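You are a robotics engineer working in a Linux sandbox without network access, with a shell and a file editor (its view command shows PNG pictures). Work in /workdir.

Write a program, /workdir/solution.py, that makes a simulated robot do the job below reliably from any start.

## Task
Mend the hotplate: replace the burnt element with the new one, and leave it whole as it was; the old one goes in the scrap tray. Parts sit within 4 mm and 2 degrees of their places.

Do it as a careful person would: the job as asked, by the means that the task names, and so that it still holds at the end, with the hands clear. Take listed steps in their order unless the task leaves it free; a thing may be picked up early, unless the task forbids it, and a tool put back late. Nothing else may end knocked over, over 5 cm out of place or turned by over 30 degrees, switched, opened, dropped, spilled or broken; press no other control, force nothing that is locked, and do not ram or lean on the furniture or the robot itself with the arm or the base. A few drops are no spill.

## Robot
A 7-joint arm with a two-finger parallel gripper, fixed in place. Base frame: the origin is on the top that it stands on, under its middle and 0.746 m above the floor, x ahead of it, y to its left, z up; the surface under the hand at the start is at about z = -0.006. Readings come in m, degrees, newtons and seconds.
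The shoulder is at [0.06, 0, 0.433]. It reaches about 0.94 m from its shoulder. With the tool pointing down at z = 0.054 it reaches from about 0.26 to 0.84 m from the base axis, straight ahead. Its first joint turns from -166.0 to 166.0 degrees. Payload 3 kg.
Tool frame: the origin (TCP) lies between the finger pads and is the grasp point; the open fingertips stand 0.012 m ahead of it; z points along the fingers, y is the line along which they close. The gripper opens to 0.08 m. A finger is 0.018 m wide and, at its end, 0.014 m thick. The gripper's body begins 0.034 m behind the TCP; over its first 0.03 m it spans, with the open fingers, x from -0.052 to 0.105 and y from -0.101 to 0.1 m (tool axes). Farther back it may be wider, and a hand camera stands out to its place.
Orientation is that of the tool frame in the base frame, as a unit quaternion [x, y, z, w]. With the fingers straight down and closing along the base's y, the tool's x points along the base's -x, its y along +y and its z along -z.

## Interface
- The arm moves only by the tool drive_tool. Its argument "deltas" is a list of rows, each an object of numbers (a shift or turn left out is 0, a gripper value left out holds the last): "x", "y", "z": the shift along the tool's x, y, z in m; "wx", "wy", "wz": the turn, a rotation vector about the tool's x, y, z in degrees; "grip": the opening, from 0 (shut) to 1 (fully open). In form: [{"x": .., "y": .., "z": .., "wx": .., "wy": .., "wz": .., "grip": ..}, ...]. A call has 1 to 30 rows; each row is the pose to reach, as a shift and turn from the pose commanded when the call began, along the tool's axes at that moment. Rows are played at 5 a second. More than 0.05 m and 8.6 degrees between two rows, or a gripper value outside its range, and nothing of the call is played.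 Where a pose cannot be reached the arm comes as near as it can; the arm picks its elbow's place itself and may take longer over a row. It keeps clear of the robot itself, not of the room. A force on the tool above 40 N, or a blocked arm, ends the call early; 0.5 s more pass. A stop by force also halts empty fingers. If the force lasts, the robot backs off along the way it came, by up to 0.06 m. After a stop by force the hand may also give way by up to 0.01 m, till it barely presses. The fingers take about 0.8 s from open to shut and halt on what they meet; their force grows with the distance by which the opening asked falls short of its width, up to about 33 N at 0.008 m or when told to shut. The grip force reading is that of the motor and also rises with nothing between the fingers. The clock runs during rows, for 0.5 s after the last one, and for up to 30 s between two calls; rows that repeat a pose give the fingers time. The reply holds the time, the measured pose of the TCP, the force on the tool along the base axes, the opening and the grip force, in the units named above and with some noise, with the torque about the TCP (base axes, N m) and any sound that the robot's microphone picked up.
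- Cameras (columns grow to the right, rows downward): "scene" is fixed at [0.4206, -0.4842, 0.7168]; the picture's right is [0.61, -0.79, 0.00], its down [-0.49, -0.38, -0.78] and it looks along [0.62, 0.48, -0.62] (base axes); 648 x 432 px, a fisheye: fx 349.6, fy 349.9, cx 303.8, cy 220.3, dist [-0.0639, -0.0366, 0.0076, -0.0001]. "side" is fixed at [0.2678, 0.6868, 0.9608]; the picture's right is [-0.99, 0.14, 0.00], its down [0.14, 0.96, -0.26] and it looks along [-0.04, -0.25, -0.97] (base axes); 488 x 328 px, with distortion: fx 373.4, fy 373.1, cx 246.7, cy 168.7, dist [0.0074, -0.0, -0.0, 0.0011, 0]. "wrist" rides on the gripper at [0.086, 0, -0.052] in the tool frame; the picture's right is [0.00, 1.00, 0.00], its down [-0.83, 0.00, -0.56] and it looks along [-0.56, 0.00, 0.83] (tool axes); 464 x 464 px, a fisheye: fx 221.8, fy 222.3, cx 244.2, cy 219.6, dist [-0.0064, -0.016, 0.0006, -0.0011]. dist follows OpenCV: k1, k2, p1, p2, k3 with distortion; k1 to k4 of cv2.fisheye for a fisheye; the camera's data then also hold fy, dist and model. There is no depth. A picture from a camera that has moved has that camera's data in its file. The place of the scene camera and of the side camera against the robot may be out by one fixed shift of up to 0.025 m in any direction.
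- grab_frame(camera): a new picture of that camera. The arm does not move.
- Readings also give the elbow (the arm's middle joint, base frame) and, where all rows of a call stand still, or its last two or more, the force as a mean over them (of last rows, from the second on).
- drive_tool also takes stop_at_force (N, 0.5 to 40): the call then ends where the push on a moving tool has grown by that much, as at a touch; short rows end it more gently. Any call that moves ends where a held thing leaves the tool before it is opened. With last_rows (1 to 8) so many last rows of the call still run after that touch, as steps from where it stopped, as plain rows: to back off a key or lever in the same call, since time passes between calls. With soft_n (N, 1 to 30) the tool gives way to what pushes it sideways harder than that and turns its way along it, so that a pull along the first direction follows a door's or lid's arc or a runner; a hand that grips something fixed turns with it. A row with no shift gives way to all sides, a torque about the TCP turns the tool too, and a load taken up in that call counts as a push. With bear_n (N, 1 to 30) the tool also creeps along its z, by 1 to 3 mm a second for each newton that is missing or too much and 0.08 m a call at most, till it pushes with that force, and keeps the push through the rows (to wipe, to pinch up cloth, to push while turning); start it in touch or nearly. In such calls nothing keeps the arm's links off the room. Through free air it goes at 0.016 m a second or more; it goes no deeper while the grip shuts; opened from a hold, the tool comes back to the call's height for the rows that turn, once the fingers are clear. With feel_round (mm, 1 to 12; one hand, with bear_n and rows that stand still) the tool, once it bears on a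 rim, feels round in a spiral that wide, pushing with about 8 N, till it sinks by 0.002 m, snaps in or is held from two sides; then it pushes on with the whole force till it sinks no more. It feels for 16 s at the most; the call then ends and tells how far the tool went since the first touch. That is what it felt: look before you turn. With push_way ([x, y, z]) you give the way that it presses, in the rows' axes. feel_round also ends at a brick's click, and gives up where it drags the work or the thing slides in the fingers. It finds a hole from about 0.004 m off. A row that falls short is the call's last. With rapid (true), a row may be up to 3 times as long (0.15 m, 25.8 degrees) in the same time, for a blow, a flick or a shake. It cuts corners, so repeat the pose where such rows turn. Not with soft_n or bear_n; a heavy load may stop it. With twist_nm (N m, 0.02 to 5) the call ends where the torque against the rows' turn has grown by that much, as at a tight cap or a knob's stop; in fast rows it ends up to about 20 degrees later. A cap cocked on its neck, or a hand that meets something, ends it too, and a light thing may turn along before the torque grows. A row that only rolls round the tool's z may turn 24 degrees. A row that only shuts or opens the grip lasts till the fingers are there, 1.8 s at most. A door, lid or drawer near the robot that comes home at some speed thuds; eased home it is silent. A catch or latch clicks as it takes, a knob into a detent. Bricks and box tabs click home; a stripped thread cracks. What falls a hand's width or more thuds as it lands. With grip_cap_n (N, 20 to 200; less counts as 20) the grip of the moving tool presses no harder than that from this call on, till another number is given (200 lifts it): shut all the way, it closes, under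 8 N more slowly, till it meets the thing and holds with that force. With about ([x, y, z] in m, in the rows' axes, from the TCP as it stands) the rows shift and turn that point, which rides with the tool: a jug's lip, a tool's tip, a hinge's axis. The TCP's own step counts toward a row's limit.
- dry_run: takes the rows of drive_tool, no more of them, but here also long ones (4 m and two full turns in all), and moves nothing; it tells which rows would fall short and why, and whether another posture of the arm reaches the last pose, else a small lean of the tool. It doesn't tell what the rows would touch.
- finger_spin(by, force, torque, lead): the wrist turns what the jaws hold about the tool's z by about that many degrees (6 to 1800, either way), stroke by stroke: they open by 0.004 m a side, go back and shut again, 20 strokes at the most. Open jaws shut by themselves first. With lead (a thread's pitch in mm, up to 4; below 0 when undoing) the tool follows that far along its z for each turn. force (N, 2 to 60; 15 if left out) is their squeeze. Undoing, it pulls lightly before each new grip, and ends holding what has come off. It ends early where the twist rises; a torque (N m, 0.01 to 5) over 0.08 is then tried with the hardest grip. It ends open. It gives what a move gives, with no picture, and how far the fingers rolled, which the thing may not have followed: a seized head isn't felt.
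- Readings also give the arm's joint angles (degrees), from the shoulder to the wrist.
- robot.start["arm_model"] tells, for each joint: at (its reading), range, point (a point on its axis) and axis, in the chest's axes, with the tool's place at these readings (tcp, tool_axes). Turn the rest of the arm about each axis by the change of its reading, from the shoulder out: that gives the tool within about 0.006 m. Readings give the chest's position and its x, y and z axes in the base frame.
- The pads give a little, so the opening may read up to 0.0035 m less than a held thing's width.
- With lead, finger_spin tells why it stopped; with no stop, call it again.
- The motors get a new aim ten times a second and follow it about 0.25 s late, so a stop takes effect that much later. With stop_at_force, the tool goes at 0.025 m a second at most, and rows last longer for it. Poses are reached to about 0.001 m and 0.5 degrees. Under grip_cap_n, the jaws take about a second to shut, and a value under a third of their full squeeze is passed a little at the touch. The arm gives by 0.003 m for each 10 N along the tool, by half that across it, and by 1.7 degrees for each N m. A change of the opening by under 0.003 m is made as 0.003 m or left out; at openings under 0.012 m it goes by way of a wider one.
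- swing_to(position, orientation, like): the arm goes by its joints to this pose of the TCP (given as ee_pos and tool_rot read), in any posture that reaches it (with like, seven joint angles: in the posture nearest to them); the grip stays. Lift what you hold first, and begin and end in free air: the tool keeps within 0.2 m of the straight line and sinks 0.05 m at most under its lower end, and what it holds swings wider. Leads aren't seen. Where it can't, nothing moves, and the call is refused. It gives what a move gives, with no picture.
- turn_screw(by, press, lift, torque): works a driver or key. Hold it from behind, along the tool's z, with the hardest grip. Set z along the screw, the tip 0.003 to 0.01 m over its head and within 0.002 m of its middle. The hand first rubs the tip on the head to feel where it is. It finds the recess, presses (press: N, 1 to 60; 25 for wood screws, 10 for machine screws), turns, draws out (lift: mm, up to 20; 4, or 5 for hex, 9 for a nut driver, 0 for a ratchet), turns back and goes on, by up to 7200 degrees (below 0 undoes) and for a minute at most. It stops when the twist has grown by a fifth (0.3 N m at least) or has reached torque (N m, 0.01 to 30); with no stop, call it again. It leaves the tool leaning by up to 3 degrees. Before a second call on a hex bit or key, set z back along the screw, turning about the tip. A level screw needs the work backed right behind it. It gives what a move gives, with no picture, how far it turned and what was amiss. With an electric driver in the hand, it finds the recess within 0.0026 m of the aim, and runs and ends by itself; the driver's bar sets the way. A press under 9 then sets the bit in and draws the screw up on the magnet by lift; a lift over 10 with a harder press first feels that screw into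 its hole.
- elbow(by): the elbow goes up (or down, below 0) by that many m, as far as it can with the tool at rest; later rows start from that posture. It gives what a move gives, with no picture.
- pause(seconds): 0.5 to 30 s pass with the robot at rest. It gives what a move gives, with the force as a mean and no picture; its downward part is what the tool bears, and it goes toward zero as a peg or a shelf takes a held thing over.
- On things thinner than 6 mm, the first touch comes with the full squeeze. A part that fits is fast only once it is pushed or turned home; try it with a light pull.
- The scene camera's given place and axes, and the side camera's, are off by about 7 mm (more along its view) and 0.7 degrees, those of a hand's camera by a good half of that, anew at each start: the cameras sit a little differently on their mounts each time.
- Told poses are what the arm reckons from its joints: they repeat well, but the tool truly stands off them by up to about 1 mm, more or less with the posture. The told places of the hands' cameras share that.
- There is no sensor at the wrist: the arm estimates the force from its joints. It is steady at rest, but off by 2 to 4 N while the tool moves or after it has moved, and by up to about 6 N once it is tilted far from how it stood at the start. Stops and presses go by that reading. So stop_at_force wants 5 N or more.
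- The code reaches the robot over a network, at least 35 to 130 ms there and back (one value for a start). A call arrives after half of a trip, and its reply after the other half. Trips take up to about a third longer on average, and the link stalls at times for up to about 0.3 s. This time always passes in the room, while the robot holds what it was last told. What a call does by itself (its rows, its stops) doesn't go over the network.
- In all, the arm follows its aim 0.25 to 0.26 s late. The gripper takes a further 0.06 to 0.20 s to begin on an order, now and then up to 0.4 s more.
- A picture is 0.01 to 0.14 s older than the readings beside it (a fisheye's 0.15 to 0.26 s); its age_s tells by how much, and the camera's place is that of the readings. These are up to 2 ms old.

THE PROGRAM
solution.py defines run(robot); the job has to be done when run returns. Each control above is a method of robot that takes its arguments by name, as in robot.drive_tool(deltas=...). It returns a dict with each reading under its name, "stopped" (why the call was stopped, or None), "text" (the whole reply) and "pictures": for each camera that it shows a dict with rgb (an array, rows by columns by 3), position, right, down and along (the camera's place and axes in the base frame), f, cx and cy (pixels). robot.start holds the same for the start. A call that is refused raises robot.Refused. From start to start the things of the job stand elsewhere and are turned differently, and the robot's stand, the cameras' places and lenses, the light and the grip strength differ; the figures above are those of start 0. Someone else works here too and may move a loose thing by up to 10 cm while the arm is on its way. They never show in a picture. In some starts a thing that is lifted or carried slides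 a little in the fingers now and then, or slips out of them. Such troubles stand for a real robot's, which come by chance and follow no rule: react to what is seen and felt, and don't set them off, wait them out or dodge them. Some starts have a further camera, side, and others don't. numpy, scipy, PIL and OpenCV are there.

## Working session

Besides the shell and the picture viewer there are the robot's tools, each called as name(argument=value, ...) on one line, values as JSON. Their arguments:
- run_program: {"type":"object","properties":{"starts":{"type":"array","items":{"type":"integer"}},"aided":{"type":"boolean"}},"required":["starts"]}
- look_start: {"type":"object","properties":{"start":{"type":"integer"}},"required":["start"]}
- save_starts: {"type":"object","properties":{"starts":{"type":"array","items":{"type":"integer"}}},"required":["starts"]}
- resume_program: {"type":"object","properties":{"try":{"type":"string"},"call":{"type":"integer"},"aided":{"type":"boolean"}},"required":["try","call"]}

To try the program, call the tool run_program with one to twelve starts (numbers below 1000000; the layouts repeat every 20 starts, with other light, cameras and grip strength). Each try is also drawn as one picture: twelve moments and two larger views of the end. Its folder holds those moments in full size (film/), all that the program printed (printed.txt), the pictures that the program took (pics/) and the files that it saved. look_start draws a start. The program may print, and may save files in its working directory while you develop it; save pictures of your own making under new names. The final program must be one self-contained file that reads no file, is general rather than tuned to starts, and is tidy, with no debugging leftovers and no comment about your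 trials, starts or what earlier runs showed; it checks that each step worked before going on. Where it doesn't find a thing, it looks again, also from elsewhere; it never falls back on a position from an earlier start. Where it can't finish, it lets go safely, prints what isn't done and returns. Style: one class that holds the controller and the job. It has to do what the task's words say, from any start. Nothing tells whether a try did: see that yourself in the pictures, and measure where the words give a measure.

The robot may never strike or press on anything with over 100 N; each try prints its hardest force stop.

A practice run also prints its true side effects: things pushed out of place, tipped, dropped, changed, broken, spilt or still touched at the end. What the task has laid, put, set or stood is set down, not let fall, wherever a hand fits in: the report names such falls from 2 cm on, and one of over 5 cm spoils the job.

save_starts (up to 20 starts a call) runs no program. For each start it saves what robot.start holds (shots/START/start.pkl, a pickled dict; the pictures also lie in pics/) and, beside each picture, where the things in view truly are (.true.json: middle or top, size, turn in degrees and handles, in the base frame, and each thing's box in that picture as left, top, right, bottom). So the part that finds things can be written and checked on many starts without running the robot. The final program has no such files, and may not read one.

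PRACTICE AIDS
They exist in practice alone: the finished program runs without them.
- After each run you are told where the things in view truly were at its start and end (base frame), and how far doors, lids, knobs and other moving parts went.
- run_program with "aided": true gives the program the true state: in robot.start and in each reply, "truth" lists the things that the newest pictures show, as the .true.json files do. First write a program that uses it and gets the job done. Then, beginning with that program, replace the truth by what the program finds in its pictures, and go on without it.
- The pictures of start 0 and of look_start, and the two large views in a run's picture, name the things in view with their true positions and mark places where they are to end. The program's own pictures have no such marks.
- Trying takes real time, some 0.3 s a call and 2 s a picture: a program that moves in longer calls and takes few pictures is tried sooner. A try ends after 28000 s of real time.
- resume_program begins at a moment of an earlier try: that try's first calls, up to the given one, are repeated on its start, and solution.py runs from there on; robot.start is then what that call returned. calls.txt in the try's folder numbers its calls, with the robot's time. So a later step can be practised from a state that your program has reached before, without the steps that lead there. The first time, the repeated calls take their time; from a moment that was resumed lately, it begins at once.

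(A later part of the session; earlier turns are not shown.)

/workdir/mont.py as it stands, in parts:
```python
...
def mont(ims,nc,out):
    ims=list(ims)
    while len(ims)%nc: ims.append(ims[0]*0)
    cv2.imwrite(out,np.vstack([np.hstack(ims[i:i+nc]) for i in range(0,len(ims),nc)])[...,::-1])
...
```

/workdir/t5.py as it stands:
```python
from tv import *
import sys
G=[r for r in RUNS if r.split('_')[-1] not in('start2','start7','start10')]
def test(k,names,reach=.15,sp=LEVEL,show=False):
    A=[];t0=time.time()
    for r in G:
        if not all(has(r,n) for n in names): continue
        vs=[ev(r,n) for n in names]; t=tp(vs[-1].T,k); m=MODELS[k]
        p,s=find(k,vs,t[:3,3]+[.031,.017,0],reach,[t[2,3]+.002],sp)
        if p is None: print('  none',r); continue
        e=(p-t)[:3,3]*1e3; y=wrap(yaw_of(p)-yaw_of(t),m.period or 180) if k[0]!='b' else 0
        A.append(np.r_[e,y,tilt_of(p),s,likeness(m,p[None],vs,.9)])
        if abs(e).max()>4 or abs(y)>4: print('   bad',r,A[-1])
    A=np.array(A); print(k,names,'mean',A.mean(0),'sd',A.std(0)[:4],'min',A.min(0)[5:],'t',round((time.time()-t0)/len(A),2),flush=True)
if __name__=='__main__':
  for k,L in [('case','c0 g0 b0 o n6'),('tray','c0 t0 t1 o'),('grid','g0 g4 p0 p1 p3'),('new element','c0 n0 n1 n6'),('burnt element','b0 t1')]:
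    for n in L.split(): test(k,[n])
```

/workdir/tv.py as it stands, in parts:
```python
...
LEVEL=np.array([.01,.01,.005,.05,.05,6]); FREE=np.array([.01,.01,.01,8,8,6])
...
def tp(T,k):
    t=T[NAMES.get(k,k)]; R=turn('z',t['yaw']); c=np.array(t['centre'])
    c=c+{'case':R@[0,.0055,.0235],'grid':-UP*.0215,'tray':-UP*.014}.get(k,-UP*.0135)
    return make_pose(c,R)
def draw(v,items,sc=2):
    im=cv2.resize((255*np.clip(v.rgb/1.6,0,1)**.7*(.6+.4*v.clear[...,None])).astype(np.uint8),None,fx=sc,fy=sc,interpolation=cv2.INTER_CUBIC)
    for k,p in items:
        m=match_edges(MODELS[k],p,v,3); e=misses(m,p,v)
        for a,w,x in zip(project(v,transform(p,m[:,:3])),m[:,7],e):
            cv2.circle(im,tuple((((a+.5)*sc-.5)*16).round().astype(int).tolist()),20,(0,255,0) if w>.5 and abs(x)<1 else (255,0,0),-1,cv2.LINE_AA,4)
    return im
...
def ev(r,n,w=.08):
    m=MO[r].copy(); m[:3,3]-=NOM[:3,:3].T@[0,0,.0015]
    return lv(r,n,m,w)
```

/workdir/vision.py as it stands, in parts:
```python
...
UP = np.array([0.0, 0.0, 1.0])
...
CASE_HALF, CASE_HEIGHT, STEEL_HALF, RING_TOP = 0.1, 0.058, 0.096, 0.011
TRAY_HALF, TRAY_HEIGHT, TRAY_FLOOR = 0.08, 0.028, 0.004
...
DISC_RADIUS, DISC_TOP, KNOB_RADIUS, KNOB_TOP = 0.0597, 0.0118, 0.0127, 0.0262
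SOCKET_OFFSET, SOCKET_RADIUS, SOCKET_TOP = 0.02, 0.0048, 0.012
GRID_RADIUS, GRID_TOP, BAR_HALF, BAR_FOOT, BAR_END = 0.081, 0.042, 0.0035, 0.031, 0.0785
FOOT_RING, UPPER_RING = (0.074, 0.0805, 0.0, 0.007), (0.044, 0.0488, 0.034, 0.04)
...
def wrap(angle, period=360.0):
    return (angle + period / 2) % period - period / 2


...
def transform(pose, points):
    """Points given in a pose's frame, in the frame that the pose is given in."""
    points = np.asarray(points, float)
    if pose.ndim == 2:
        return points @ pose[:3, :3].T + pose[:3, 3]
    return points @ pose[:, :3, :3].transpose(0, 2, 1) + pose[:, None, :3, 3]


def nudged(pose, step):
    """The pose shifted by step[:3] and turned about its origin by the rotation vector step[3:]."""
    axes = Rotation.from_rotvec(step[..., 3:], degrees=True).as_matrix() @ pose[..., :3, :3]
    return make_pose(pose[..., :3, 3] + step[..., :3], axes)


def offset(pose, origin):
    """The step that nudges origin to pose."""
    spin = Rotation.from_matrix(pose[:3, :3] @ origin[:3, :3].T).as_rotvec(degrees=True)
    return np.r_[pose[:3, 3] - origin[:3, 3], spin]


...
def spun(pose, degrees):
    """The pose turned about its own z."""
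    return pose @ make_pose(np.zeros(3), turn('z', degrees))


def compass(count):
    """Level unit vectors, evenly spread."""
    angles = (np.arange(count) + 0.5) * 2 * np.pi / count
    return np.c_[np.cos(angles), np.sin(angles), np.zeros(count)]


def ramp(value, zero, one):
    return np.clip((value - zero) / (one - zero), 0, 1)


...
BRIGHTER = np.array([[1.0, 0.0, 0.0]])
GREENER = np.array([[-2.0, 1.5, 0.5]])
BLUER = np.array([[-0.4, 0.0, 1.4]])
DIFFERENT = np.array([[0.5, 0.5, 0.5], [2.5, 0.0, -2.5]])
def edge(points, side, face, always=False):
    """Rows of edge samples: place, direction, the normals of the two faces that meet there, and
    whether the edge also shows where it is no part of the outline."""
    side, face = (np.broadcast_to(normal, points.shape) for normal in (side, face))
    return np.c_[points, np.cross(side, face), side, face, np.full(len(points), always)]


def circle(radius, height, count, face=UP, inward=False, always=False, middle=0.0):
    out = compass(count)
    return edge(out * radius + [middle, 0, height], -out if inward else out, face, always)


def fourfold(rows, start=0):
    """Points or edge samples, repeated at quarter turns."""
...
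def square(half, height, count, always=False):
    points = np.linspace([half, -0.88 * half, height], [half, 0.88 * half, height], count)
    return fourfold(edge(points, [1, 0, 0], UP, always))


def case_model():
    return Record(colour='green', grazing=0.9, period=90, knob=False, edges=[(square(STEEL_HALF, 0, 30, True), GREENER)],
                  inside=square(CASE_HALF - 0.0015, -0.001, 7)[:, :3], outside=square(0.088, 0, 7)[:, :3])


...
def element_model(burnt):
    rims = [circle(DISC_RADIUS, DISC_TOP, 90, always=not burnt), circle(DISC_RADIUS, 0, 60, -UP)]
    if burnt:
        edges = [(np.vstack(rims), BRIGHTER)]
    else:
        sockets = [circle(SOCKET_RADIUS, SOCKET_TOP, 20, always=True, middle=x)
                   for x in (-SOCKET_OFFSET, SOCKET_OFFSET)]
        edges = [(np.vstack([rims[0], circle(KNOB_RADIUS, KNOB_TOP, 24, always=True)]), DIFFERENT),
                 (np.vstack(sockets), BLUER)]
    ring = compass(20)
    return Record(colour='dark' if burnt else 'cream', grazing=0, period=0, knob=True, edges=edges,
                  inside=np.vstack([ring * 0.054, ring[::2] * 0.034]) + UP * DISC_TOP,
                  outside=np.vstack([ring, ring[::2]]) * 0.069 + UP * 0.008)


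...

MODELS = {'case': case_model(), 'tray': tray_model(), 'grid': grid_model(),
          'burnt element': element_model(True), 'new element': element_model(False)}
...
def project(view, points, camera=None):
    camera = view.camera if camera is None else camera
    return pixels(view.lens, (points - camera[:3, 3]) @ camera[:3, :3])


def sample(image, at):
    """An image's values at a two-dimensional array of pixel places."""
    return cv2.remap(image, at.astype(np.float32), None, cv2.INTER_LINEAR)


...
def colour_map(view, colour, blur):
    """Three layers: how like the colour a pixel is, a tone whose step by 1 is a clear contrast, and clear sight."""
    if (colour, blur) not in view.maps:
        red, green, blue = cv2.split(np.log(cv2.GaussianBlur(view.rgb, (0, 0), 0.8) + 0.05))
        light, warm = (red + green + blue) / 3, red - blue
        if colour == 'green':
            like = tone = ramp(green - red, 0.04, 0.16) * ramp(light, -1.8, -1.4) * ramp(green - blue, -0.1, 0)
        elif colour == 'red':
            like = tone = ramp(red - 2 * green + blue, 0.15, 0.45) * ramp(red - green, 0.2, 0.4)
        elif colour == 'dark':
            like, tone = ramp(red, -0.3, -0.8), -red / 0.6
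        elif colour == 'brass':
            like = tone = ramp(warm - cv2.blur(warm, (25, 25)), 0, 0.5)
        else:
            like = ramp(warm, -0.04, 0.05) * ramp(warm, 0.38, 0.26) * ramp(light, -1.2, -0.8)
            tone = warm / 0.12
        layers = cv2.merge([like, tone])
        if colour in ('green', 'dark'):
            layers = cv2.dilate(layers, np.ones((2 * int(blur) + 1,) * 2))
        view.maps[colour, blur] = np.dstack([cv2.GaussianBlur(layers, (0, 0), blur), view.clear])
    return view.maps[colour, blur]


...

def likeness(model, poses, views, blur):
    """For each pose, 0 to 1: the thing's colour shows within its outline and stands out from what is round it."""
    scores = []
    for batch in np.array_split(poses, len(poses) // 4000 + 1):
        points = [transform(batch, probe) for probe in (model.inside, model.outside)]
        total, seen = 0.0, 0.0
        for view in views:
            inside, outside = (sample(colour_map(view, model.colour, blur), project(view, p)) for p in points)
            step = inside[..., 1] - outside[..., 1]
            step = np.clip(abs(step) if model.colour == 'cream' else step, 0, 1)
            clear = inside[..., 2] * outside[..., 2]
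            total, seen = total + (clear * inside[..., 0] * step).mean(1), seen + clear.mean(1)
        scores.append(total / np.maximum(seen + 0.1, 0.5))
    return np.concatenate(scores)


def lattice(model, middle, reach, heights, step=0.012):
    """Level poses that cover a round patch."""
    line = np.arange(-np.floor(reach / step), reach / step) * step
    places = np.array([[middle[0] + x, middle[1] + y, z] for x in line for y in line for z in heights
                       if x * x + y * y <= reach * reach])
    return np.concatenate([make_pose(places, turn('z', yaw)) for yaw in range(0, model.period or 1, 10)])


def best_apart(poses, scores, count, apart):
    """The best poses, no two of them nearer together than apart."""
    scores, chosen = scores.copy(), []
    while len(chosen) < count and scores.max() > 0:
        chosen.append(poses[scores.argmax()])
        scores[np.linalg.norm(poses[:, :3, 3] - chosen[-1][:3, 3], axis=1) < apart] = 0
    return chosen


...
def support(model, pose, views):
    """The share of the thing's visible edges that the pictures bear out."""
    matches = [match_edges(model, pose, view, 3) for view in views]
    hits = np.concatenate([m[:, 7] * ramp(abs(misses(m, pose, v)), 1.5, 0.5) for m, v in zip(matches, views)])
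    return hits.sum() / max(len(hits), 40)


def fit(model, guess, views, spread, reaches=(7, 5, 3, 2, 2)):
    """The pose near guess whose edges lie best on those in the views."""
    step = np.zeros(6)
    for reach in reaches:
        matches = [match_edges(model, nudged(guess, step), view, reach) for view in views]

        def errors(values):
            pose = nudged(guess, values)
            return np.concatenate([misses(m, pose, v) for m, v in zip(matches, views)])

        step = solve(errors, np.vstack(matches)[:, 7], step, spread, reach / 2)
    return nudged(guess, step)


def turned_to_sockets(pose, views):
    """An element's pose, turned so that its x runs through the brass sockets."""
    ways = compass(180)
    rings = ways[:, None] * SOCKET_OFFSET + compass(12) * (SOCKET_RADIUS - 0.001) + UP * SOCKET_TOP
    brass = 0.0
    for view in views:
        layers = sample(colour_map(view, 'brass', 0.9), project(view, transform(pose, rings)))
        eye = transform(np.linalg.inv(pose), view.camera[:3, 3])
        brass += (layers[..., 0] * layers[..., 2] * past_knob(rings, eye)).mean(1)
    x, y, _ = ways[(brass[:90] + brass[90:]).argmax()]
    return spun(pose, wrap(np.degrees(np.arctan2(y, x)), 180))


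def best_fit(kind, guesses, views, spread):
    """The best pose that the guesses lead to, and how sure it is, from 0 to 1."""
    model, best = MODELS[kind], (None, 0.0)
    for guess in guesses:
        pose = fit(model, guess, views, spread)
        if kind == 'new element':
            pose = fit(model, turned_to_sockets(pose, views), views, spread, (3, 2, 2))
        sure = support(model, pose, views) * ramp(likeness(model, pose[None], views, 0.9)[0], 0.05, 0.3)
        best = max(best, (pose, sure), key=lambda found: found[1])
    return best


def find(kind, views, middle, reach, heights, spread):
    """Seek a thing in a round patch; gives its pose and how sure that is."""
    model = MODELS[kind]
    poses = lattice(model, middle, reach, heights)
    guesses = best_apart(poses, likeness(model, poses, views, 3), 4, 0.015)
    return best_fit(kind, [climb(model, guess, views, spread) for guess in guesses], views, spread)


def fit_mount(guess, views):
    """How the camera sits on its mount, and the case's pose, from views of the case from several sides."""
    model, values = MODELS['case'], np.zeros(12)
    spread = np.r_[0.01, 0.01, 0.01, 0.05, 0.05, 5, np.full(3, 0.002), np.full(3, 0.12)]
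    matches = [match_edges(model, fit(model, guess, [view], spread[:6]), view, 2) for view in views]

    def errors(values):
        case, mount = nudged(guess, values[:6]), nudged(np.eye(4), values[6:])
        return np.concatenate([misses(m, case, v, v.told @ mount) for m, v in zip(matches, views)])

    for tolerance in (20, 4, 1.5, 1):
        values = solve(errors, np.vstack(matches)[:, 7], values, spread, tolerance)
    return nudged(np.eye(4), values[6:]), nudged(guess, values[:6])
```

View /workdir/pics/m.png

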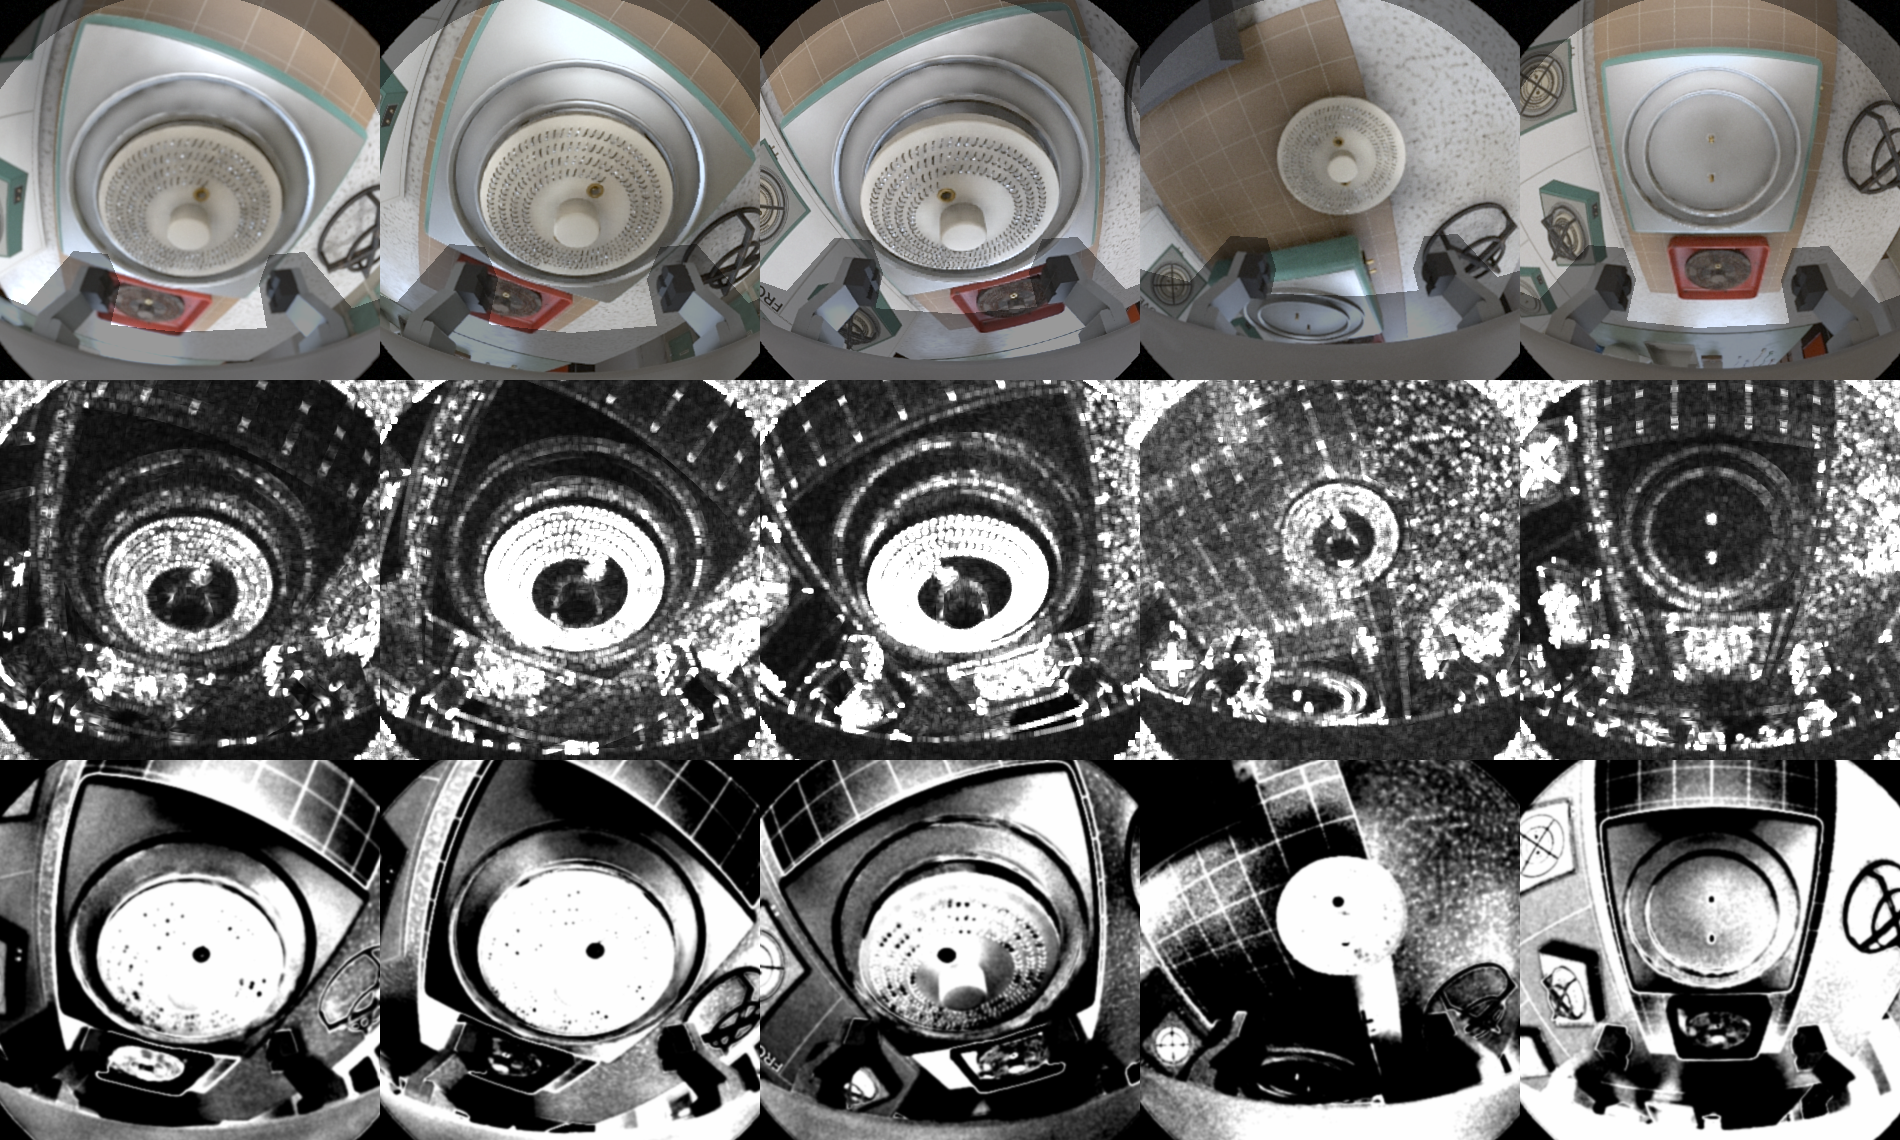

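```bash
cd /workdir && python - <<'E'
s=open('/workdir/vision.py').read()
i=s.index("def case_model"); j=s.index("MODELS = ")
s=s[:i]+'''def make_model(edges, cues, period, knob=False, grazing=0.0):
    """edges: samples, with what changes across them. cues: a colour, points that have it and points that
    lack it. period: the turn after which it looks the same. grazing: the flattest sight of a far edge."""
    return Record(edges=edges, cues=cues, period=period, knob=knob, grazing=grazing)


def case_model():
    cue = 'green', square(CASE_HALF - 0.0015, -0.001, 7)[:, :3], square(0.088, 0, 7)[:, :3]
    return make_model([(square(STEEL_HALF, 0, 30, True), GREENER)], [cue], 90, grazing=0.9)


def tray_model():
    foot = square(TRAY_HALF - 0.002, 0, 15) * np.r_[np.ones(11), -1, 1]
    cue = 'red', square(0.074, 0.022, 7)[:, :3], square(0.09, 0.022, 7)[:, :3]
    return make_model([(np.vstack([square(TRAY_HALF, TRAY_HEIGHT - 0.001, 15), foot]), PALER)], [cue], 90)


def element_model(burnt):
    ring = compass(24)
    top = UP * DISC_TOP
    outline = np.vstack([ring * 0.055, ring[::2] * 0.034]) + top, np.vstack([ring, ring[::2]]) * 0.069 + UP * 0.008
    sockets = np.vstack([circle(SOCKET_RADIUS, DISC_TOP, 20, always=True, middle=x)
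                         for x in (-SOCKET_OFFSET, SOCKET_OFFSET)]), BLUER
    if burnt:
        rims = np.vstack([circle(DISC_RADIUS, DISC_TOP, 90), circle(DISC_RADIUS, 0, 90, -UP)])
        return make_model([(rims, BRIGHTER), sockets], [('dark', *outline)], 180, knob=True)
    rims = np.vstack([circle(DISC_RADIUS, DISC_TOP, 90, always=True), circle(KNOB_RADIUS, KNOB_TOP, 24, always=True)])
    coil = np.vstack([ring * 0.051, ring * 0.037]) + top, np.vstack([ring * 0.06, ring * 0.025]) + top
    return make_model([(rims, DIFFERENT), sockets], [('cream', *outline), ('speckled', *coil)], 180, knob=True)


def grid_model():
    rims = np.vstack([circle(radius, height, count, face, inward)
                      for (inner, outer, foot, top), count in ((FOOT_RING, 56), (UPPER_RING, 32))
                      for radius, inward in ((inner, True), (outer, False))
                      for height, face in ((foot, -UP), (top, UP))])
    rims = rims[abs(abs(rims[:, 0]) - abs(rims[:, 1])) > 0.012]
    bars = [edge(np.linspace([0.014, y * BAR_HALF, z], [far, y * BAR_HALF, z], 14), [0, y, 0], face)
            for y in (-1, 1) for z, face, far in ((GRID_TOP, UP, 0.075), (BAR_FOOT, -UP, 0.068))]
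    legs = [edge(np.linspace([BAR_END, y * BAR_HALF, 0.012], [BAR_END, y * BAR_HALF, 0.04], 5), [0, y, 0], [1, 0, 0])
            for y in (-1, 1)]
    spoke, beside = np.linspace([0.025, 0, 0.038], [0.076, 0, 0.038], 4), np.array([0, 0.012, 0])
    ring, low = compass(16), UP * 0.004
    cue = ('dark', np.vstack([fourfold(np.vstack([spoke, spoke]), 45), ring * 0.077 + low, ring * 0.077 + low]),
           np.vstack([fourfold(np.vstack([spoke + beside, spoke - beside]), 45), ring * 0.09 + low, ring * 0.066 + low]))
    return make_model([(np.vstack([rims, fourfold(np.vstack(bars + legs), 45)]), BRIGHTER)], [cue], 90)


'''+s[j:]
s=s.replace("SOCKET_OFFSET, SOCKET_RADIUS, SOCKET_TOP = 0.02, 0.0048, 0.012","SOCKET_OFFSET, SOCKET_RADIUS = 0.02, 0.0048").replace("UP * SOCKET_TOP","UP * DISC_TOP")
s=s.replace("BLUER = np","PALER = np.array([[-0.5, 1.2, 0.0]])\nBLUER = np")
s=s.replace("""        else:
            like = ramp(warm, -0.04, 0.05) * ramp(warm, 0.38, 0.26) * ramp(light, -1.2, -0.8)
            tone = warm / 0.12
""","""        elif colour == 'cream':
            like, tone = ramp(warm, -0.06, 0.03) * ramp(warm, 0.42, 0.3) * ramp(light, -1.2, -0.8), warm / 0.15
        else:
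            corners = cv2.cornerMinEigenVal(np.log(view.rgb.mean(2) + 0.05), 5)
            like, tone = ramp(warm, 0.5, 0.35) * ramp(light, -1.3, -0.9), np.log(abs(corners) + 1e-4) / 2
""")
i=s.index("def likeness"); j=s.index("def lattice")
s=s[:i]+'''def cue_score(cue, poses, views, blur):
    """For each pose, 0 to 1: the cue's colour shows where it should and stands out from what is beside it."""
    colour, *probes = cue
    points, total, seen = [transform(poses, probe) for probe in probes], 0.0, 0.0
    for view in views:
        inside, outside = (sample(colour_map(view, colour, blur), project(view, p)) for p in points)
        step = inside[..., 1] - outside[..., 1]
        step = np.clip(abs(step) if colour == 'cream' else step, -1 if colour == 'speckled' else 0, 1)
        clear = inside[..., 2] * outside[..., 2]
        total, seen = total + (clear * inside[..., 0] * step).mean(1), seen + clear.mean(1)
    return total / np.maximum(seen + 0.1, 0.7)


def likeness(model, poses, views, blur):
    return np.concatenate([np.mean([cue_score(cue, batch, views, blur) for cue in model.cues], axis=0)
                           for batch in np.array_split(poses, len(poses) // 4000 + 1)])


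'''+s[j:]
s=s.replace("for yaw in range(0, model.period or 1, 10)]","for yaw in range(0, 1 if model.knob else 90, 10)]")
i=s.index("def best_fit"); j=s.index("def find(")
s=s[:i]+'''def best_fit(kind, guesses, views, spread):
    """The best pose that the guesses lead to, and how sure it is, from 0 to 1."""
    model, random = MODELS[kind], np.random.default_rng(0)

    def attempt(guess, start):
        pose = fit(model, guess, views, spread, start, (7, 5, 3))
        if model.knob:
            twist = socket_turn(pose, views)
            guess, pose = spun(guess, twist), spun(pose, twist)
        pose = fit(model, guess, views, spread, pose, (3, 2, 2))
        alike = ramp(likeness(model, pose[None], views, 0.9)[0], 0.1, 0.4)
        return Record(guess=guess, pose=pose, sure=support(model, pose, views) * alike)

    tries = [attempt(guess, guess) for guess in guesses]
    for _ in range(12):
        best = max(tries, key=lambda found: found.sure)
        tries.append(attempt(best.guess, nudged(best.pose, random.normal(size=6) * spread * 0.6)))
    return max(tries, key=lambda found: found.sure)


'''+s[j:]
s=s.replace('''def fit(model, guess, views, spread, reaches=(7, 5, 3, 2, 2)):
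    """The pose near guess whose edges lie best on those in the views."""
    step = np.zeros(6)''','''def fit(model, guess, views, spread, start, reaches):
    """Going from start, the pose within about spread of guess whose edges lie best on those in the views."""
    step = offset(start, guess)''')
s=s.replace('''def turned_to_sockets(pose, views):
    """An element's pose, turned so that its x runs through the brass sockets."""''','''def socket_turn(pose, views):
    """The turn of an element's pose that brings its x through the brass sockets."""''').replace("return spun(pose, wrap(np.degrees(np.arctan2(y, x)), 180))","return wrap(np.degrees(np.arctan2(y, x)), 180)")
s=s.replace("fit(model, guess, [view], spread[:6]), view, 2)","best_fit('case', [guess], [view], spread[:6]).pose, view, 2)")
s=s.replace("""    scores, chosen = scores.copy(), []
    while len(chosen) < count and scores.max() > 0:""","""    scores, chosen = scores.copy(), []
    for _ in range(count):""").replace("axis=1) < apart] = 0","axis=1) < apart] = -1")
open('/workdir/vision.py','w').write(s)
E
sed -i 's/p,s=find(\(.*\))$/f=find(\1); p,s=f.pose,f.sure/' t5.py
cat > t6.py <<'E'
from t5 import *
J=[[('case','c0 g0 b0 o n6'),('tray','c0 t0 t1 o'),('burnt element','b0 t1')],[('grid','g0 g4 p1 p3'),('new element','c0 n0 n1 n6')]][int(sys.argv[1])]
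for k,L in J:
    for n in L.split(): test(k,[n])
E
export OMP_NUM_THREADS=1; python t6.py 0 > o0.txt & python t6.py 1 > o1.txt; wait; cat o0.txt o1.txt
```

```text
case ['c0'] mean [-0.26 -0.08  0.75 -0.23  0.03  0.91  0.56] sd [0.79 0.87 1.19 0.42] min [0.46 0.39] t 0.19
   bad runs/004_start0 [-4.62  2.    5.91 -0.18  0.03  1.    0.41]
   bad runs/004_start3 [-2.5   3.99  7.1  -0.22  0.05  1.    0.46]
   bad runs/010_start24 [-2.58  4.31  4.96  0.36  0.04  1.    0.44]
   bad runs/010_start25 [ 1.14  4.47  5.48 -0.12  0.03  1.    0.45]
   bad runs/010_start26 [-2.27  4.29  6.46  0.15  0.02  0.96  0.39]
   bad runs/010_start28 [-6.62  0.43  6.15 -0.12  0.03  0.99  0.44]
   bad runs/010_start30 [-38.14   7.24   0.31   0.4    0.03   0.62   0.39]
   bad runs/010_start36 [-3.24  3.91  6.51 -0.27  0.02  0.97  0.44]
   bad runs/010_start39 [-3.43  3.39  6.81 -0.24  0.03  0.99  0.42]
case ['g0'] mean [-3.22  1.73  2.65 -0.08  0.03  0.97  0.47] sd [8.48 2.33 3.1  0.43] min [0.62 0.39] t 0.19
case ['b0'] mean [-0.08  0.47  0.48 -0.16  0.04  0.99  0.5 ] sd [0.79 0.63 1.29 0.36] min [0.88 0.37] t 0.18
case ['o'] mean [-0.21 -0.08 -0.08 -0.16  0.04  0.93  0.57] sd [0.83 0.52 0.72 0.34] min [0.85 0.46] t 0.18
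   bad runs/004_start14 [-0.71  3.61  8.77 -0.59  0.01  0.94  0.45]
   bad runs/010_start22 [-1.84  3.43  7.44  0.72  0.04  0.96  0.45]
case ['n6'] mean [-0.23  0.43  1.48 -0.14  0.03  0.96  0.46] sd [0.84 1.4  2.86 0.37] min [0.84 0.36] t 0.18
   bad runs/004_start0 [ 1.12  7.52 -4.55 -0.48  0.04  0.97  0.79]
   bad runs/004_start1 [ 7.41 -1.45 -4.46 -0.3   0.04  1.    0.79]
   bad runs/004_start13 [-0.51  4.18 -8.46  0.04  0.05  0.96  0.89]
   bad runs/004_start14 [-2.6   4.89 -8.56 -0.37  0.05  0.99  0.89]
   bad runs/004_start15 [ 5.11  4.87 -5.84  0.27  0.03  0.96  0.82]
   bad runs/004_start3 [ 5.76  3.34 -5.75 -0.75  0.04  0.98  0.76]
   bad runs/004_start9 [-1.44 -0.81 -5.84 -0.67  0.03  0.56  0.56]
   bad runs/010_start14 [-2.23  5.18 -8.   -0.58  0.05  0.99  0.89]
   bad runs/010_start24 [ 5.8   5.63 -6.49  0.01  0.02  1.    0.77]
   bad runs/010_start25 [ 5.84 -1.19 -6.22 -0.32  0.04  1.    0.71]
   bad runs/010_start26 [ 6.33  5.39 -4.83  0.09  0.06  1.    0.78]
   bad runs/010_start27 [ 4.73  3.33 -7.75 -0.1   0.03  0.98  0.89]
   bad runs/010_start28 [-2.47  8.09 -7.06 -0.59  0.03  0.99  0.77]
   bad runs/010_start30 [ 8.   -0.2  -5.58  0.09  0.01  1.    0.79]
   bad runs/010_start31 [ 4.48  4.96 -4.29 -0.09  0.02  0.99  0.76]
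   bad runs/010_start36 [ 4.45  3.5  -7.51 -0.8   0.03  0.98  0.78]
   bad runs/010_start37 [ 5.41 -0.47 -4.66  0.46  0.03  0.94  0.77]
   bad runs/010_start39 [ 6.11  3.58 -5.16 -0.16  0.02  0.99  0.76]
tray ['c0'] mean [ 3.22  3.16 -5.92 -0.2   0.03  0.96  0.79] sd [3.55 2.91 1.72 0.37] min [0.56 0.56] t 0.17
   bad runs/004_start3 [ 5.06  5.55 -4.15 -0.36  0.04  0.77  0.91]
   bad runs/010_start25 [ 7.38 -1.21 -4.62 -0.29  0.04  0.71  0.91]
   bad runs/010_start28 [-4.69  3.82 -5.04 -0.45  0.03  0.93  0.89]
   bad runs/010_start39 [ 4.11  5.58 -4.99 -0.29  0.    0.84  0.91]
tray ['t0'] mean [ 0.64  1.25 -1.48 -0.08  0.03  0.86  0.9 ] sd [2.68 1.97 2.11 0.39] min [0.71 0.87] t 0.17
   bad runs/004_start0 [ 0.51  4.1  -1.6  -0.44  0.05  0.81  0.91]
   bad runs/004_start1 [ 4.98 -1.54 -2.15 -0.13  0.04  0.87  0.91]
   bad runs/004_start9 [-4.44 -0.53 -3.57 -0.51  0.04  0.89  0.91]
   bad runs/010_start25 [ 4.17 -0.37 -4.77 -0.33  0.04  0.89  0.9 ]
   bad runs/010_start28 [-4.68  3.98 -5.52 -0.36  0.04  0.96  0.89]
   bad runs/010_start36 [ 2.75  2.95 -5.18 -0.28  0.03  0.92  0.9 ]
   bad runs/010_start39 [ 1.81  2.15 -4.7  -0.36  0.04  0.92  0.87]
tray ['t1'] mean [ 1.29  1.44 -2.79 -0.07  0.04  0.9   0.9 ] sd [2.66 1.71 1.46 0.39] min [0.81 0.87] t 0.17
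   bad runs/004_start13 [ 2.05  8.47 -7.72  0.23  0.04  1.    0.68]
   bad runs/004_start15 [ 0.94 -0.77 -4.16  0.15  0.04  0.82  0.72]
   bad runs/004_start3 [ 0.58 -0.69 -4.99 -0.27  0.    0.74  0.7 ]
   bad runs/004_start9 [-36.69  -0.91  -4.37  -0.76   0.01   0.81   0.47]
   bad runs/010_start22 [ 5.17 -2.39 -7.19  0.56  0.03  0.86  0.8 ]
   bad runs/010_start24 [-0.63 -0.16 -4.29  0.06  0.02  0.76  0.7 ]
   bad runs/010_start25 [-0.23  0.47 -5.06 -0.21  0.04  0.76  0.65]
   bad runs/010_start27 [-8.4   1.4  -6.66 -0.34  0.02  0.87  0.72]
   bad runs/010_start28 [-5.02 -6.37 -6.29 -0.41  0.04  0.82  0.82]
   bad runs/010_start30 [ 0.29 -0.49 -4.64  0.22  0.02  0.77  0.69]
   bad runs/010_start31 [-0.91  0.05 -4.78  0.64  0.02  0.75  0.68]
   bad runs/010_start36 [ 0.39 -1.14 -6.21 -0.21  0.01  0.75  0.71]
   bad runs/010_start37 [-1.15 -0.21 -4.7   0.11  0.05  0.74  0.71]
   bad runs/010_start39 [ 1.38 -2.34 -4.93 -0.18  0.02  0.75  0.66]
tray ['o'] mean [-2.23 -0.04 -4.91 -0.1   0.03  0.82  0.7 ] sd [8.8  2.76 1.38 0.38] min [0.74 0.47] t 0.16
   bad runs/004_start13 [ 1.58 -4.24  1.35  0.    0.05  0.55  0.81]
burnt element ['b0'] mean [-0.98 -1.25  1.6   0.    0.04  0.74  0.75] sd [1.66 1.45 0.93 0.  ] min [0.55 0.66] t 0.23
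   bad runs/004_start0 [-1.84  0.61  4.55  0.    0.03  0.54  0.56]
burnt element ['t1'] mean [-0.01  0.77  0.66  0.    0.04  0.68  0.66] sd [1.1  0.76 1.44 0.  ] min [0.54 0.56] t 0.23
   bad runs/004_start0 [  0.7    1.71 -11.52  -0.19   0.02   0.39   0.57]
   bad runs/004_start1 [ 0.77  4.81 -1.4  -0.6   0.06  0.4   0.53]
   bad runs/010_start25 [  0.85  -0.23 -12.35  -0.25   0.04   0.43   0.58]
   bad runs/010_start27 [ -0.15   1.99   0.56 -12.46   0.05   0.33   0.52]
grid ['g0'] mean [ 0.66  1.29 -1.15 -0.76  0.03  0.44  0.51] sd [0.81 1.01 3.77 2.79] min [0.33 0.48] t 0.28
   bad runs/004_start15 [-4.92 12.62  2.88 28.35  0.01  0.27  0.4 ]
grid ['g4'] mean [0.14 1.56 0.39 1.58 0.03 0.75 0.65] sd [1.4  2.77 0.95 6.5 ] min [0.27 0.4 ] t 0.28
grid ['p1'] mean [ 0.62  0.76  0.23 -0.05  0.03  0.73  0.67] sd [0.73 0.78 0.78 0.23] min [0.71 0.64] t 0.28
grid ['p3'] mean [ 0.71  1.02  0.41 -0.07  0.03  0.63  0.64] sd [0.77 0.57 0.58 0.25] min [0.54 0.56] t 0.28
   bad runs/004_start0 [-0.65  3.06 -2.52  4.35  0.01  0.33  0.22]
   bad runs/004_start1 [ 91.86 -34.65  12.57  40.22   0.03   0.13   0.26]
   bad runs/004_start15 [192.8    8.2    3.79 -31.72   0.03   0.18   0.28]
   bad runs/004_start3 [ -0.92   2.07  -4.38 -83.98   0.06   0.32   0.24]
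   bad runs/004_start9 [-2.54 -4.66  2.43 -3.13  0.03  0.87  0.38]
   bad runs/010_start24 [155.65 -42.     5.61 -13.84   0.02   0.24   0.31]
   bad runs/010_start25 [140.36  41.29   6.95 -51.45   0.01   0.13   0.22]
   bad runs/010_start26 [173.86 -34.99   0.06  55.52   0.03   0.27   0.32]
   bad runs/010_start27 [ 3.48  0.67  5.16 -0.49  0.03  0.61  0.29]
   bad runs/010_start28 [-1.48  2.2  -3.34  4.13  0.03  0.72  0.35]
   bad runs/010_start31 [ 71.11  64.66   7.25 -44.5    0.02   0.17   0.31]
   bad runs/010_start36 [149.67 -20.31   0.8   43.76   0.03   0.29   0.3 ]
   bad runs/010_start37 [ 77.69 -64.3   -1.45  72.16   0.04   0.17   0.29]
   bad runs/010_start39 [ 0.75  2.42  2.24 -8.2   0.04  0.87  0.44]
new element ['c0'] mean [55.57 -3.66  2.11 -0.7   0.03  0.52  0.34] sd [70.57 27.62  4.08 36.14] min [0.13 0.22] t 0.3
   bad runs/004_start15 [ 0.46 -0.63 -0.63  5.1   0.04  0.85  0.72]
   bad runs/004_start9 [ 0.44 -0.36  0.41 -4.29  0.03  0.91  0.7 ]
new element ['n0'] mean [ 0.63  0.42 -0.05  0.    0.03  0.94  0.72] sd [0.58 0.85 0.73 2.  ] min [0.83 0.61] t 0.31
new element ['n1'] mean [ 0.64  0.46 -0.17  0.29  0.03  0.92  0.78] sd [0.64 0.86 0.81 0.59] min [0.83 0.68] t 0.32
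new element ['n6'] mean [0.2  0.4  0.07 0.16 0.03 0.86 0.6 ] sd [0.82 0.7  0.67 1.01] min [0.54 0.43] t 0.32
```

```bash
cd /workdir && cat > t2.py <<'E'
from tv import *; from mont import mont
import sys
ims=[]
for a in sys.argv[1:]:
    r,n,k=a.split(':'); r='runs/'+r.replace('_','_start'); k=[x for x in MODELS if x[0]==k][0]
    v=ev(r,n); t=tp(v.T,k); f=find(k,[v],t[:3,3]+[.031,.017,0],.15,[t[2,3]+.002],LEVEL); print(f.sure,(f.pose-t)[:3,3]*1e3,support(MODELS[k],fit(MODELS[k],t,[v],LEVEL,t,(3,2,2)),[v]))
    ims.append(draw(v,[(k,f.pose)])[40:680,144:784])
mont(ims,3,'pics/m.png')
E
python t2.py 004_3:g0:c 010_30:g0:c 010_22:n6:c 010_28:t0:t 004_15:g4:g 004_9:n0:n
```

```text
1.0 [-2.5   3.99  7.1 ] 0.997348841439884
0.6172258750205236 [-38.14   7.24   0.31] 0.9966817114174255
0.9588208171946682 [-1.84  3.43  7.44] 0.9994036608679727
0.9255355611760568 [-4.69  3.82 -5.04] 0.9185030979645212
0.2687928955906339 [-4.92 12.62  2.88] 0.12664259455487506
0.9089020284912901 [ 0.44 -0.36  0.41] 0.9083783811430974
```

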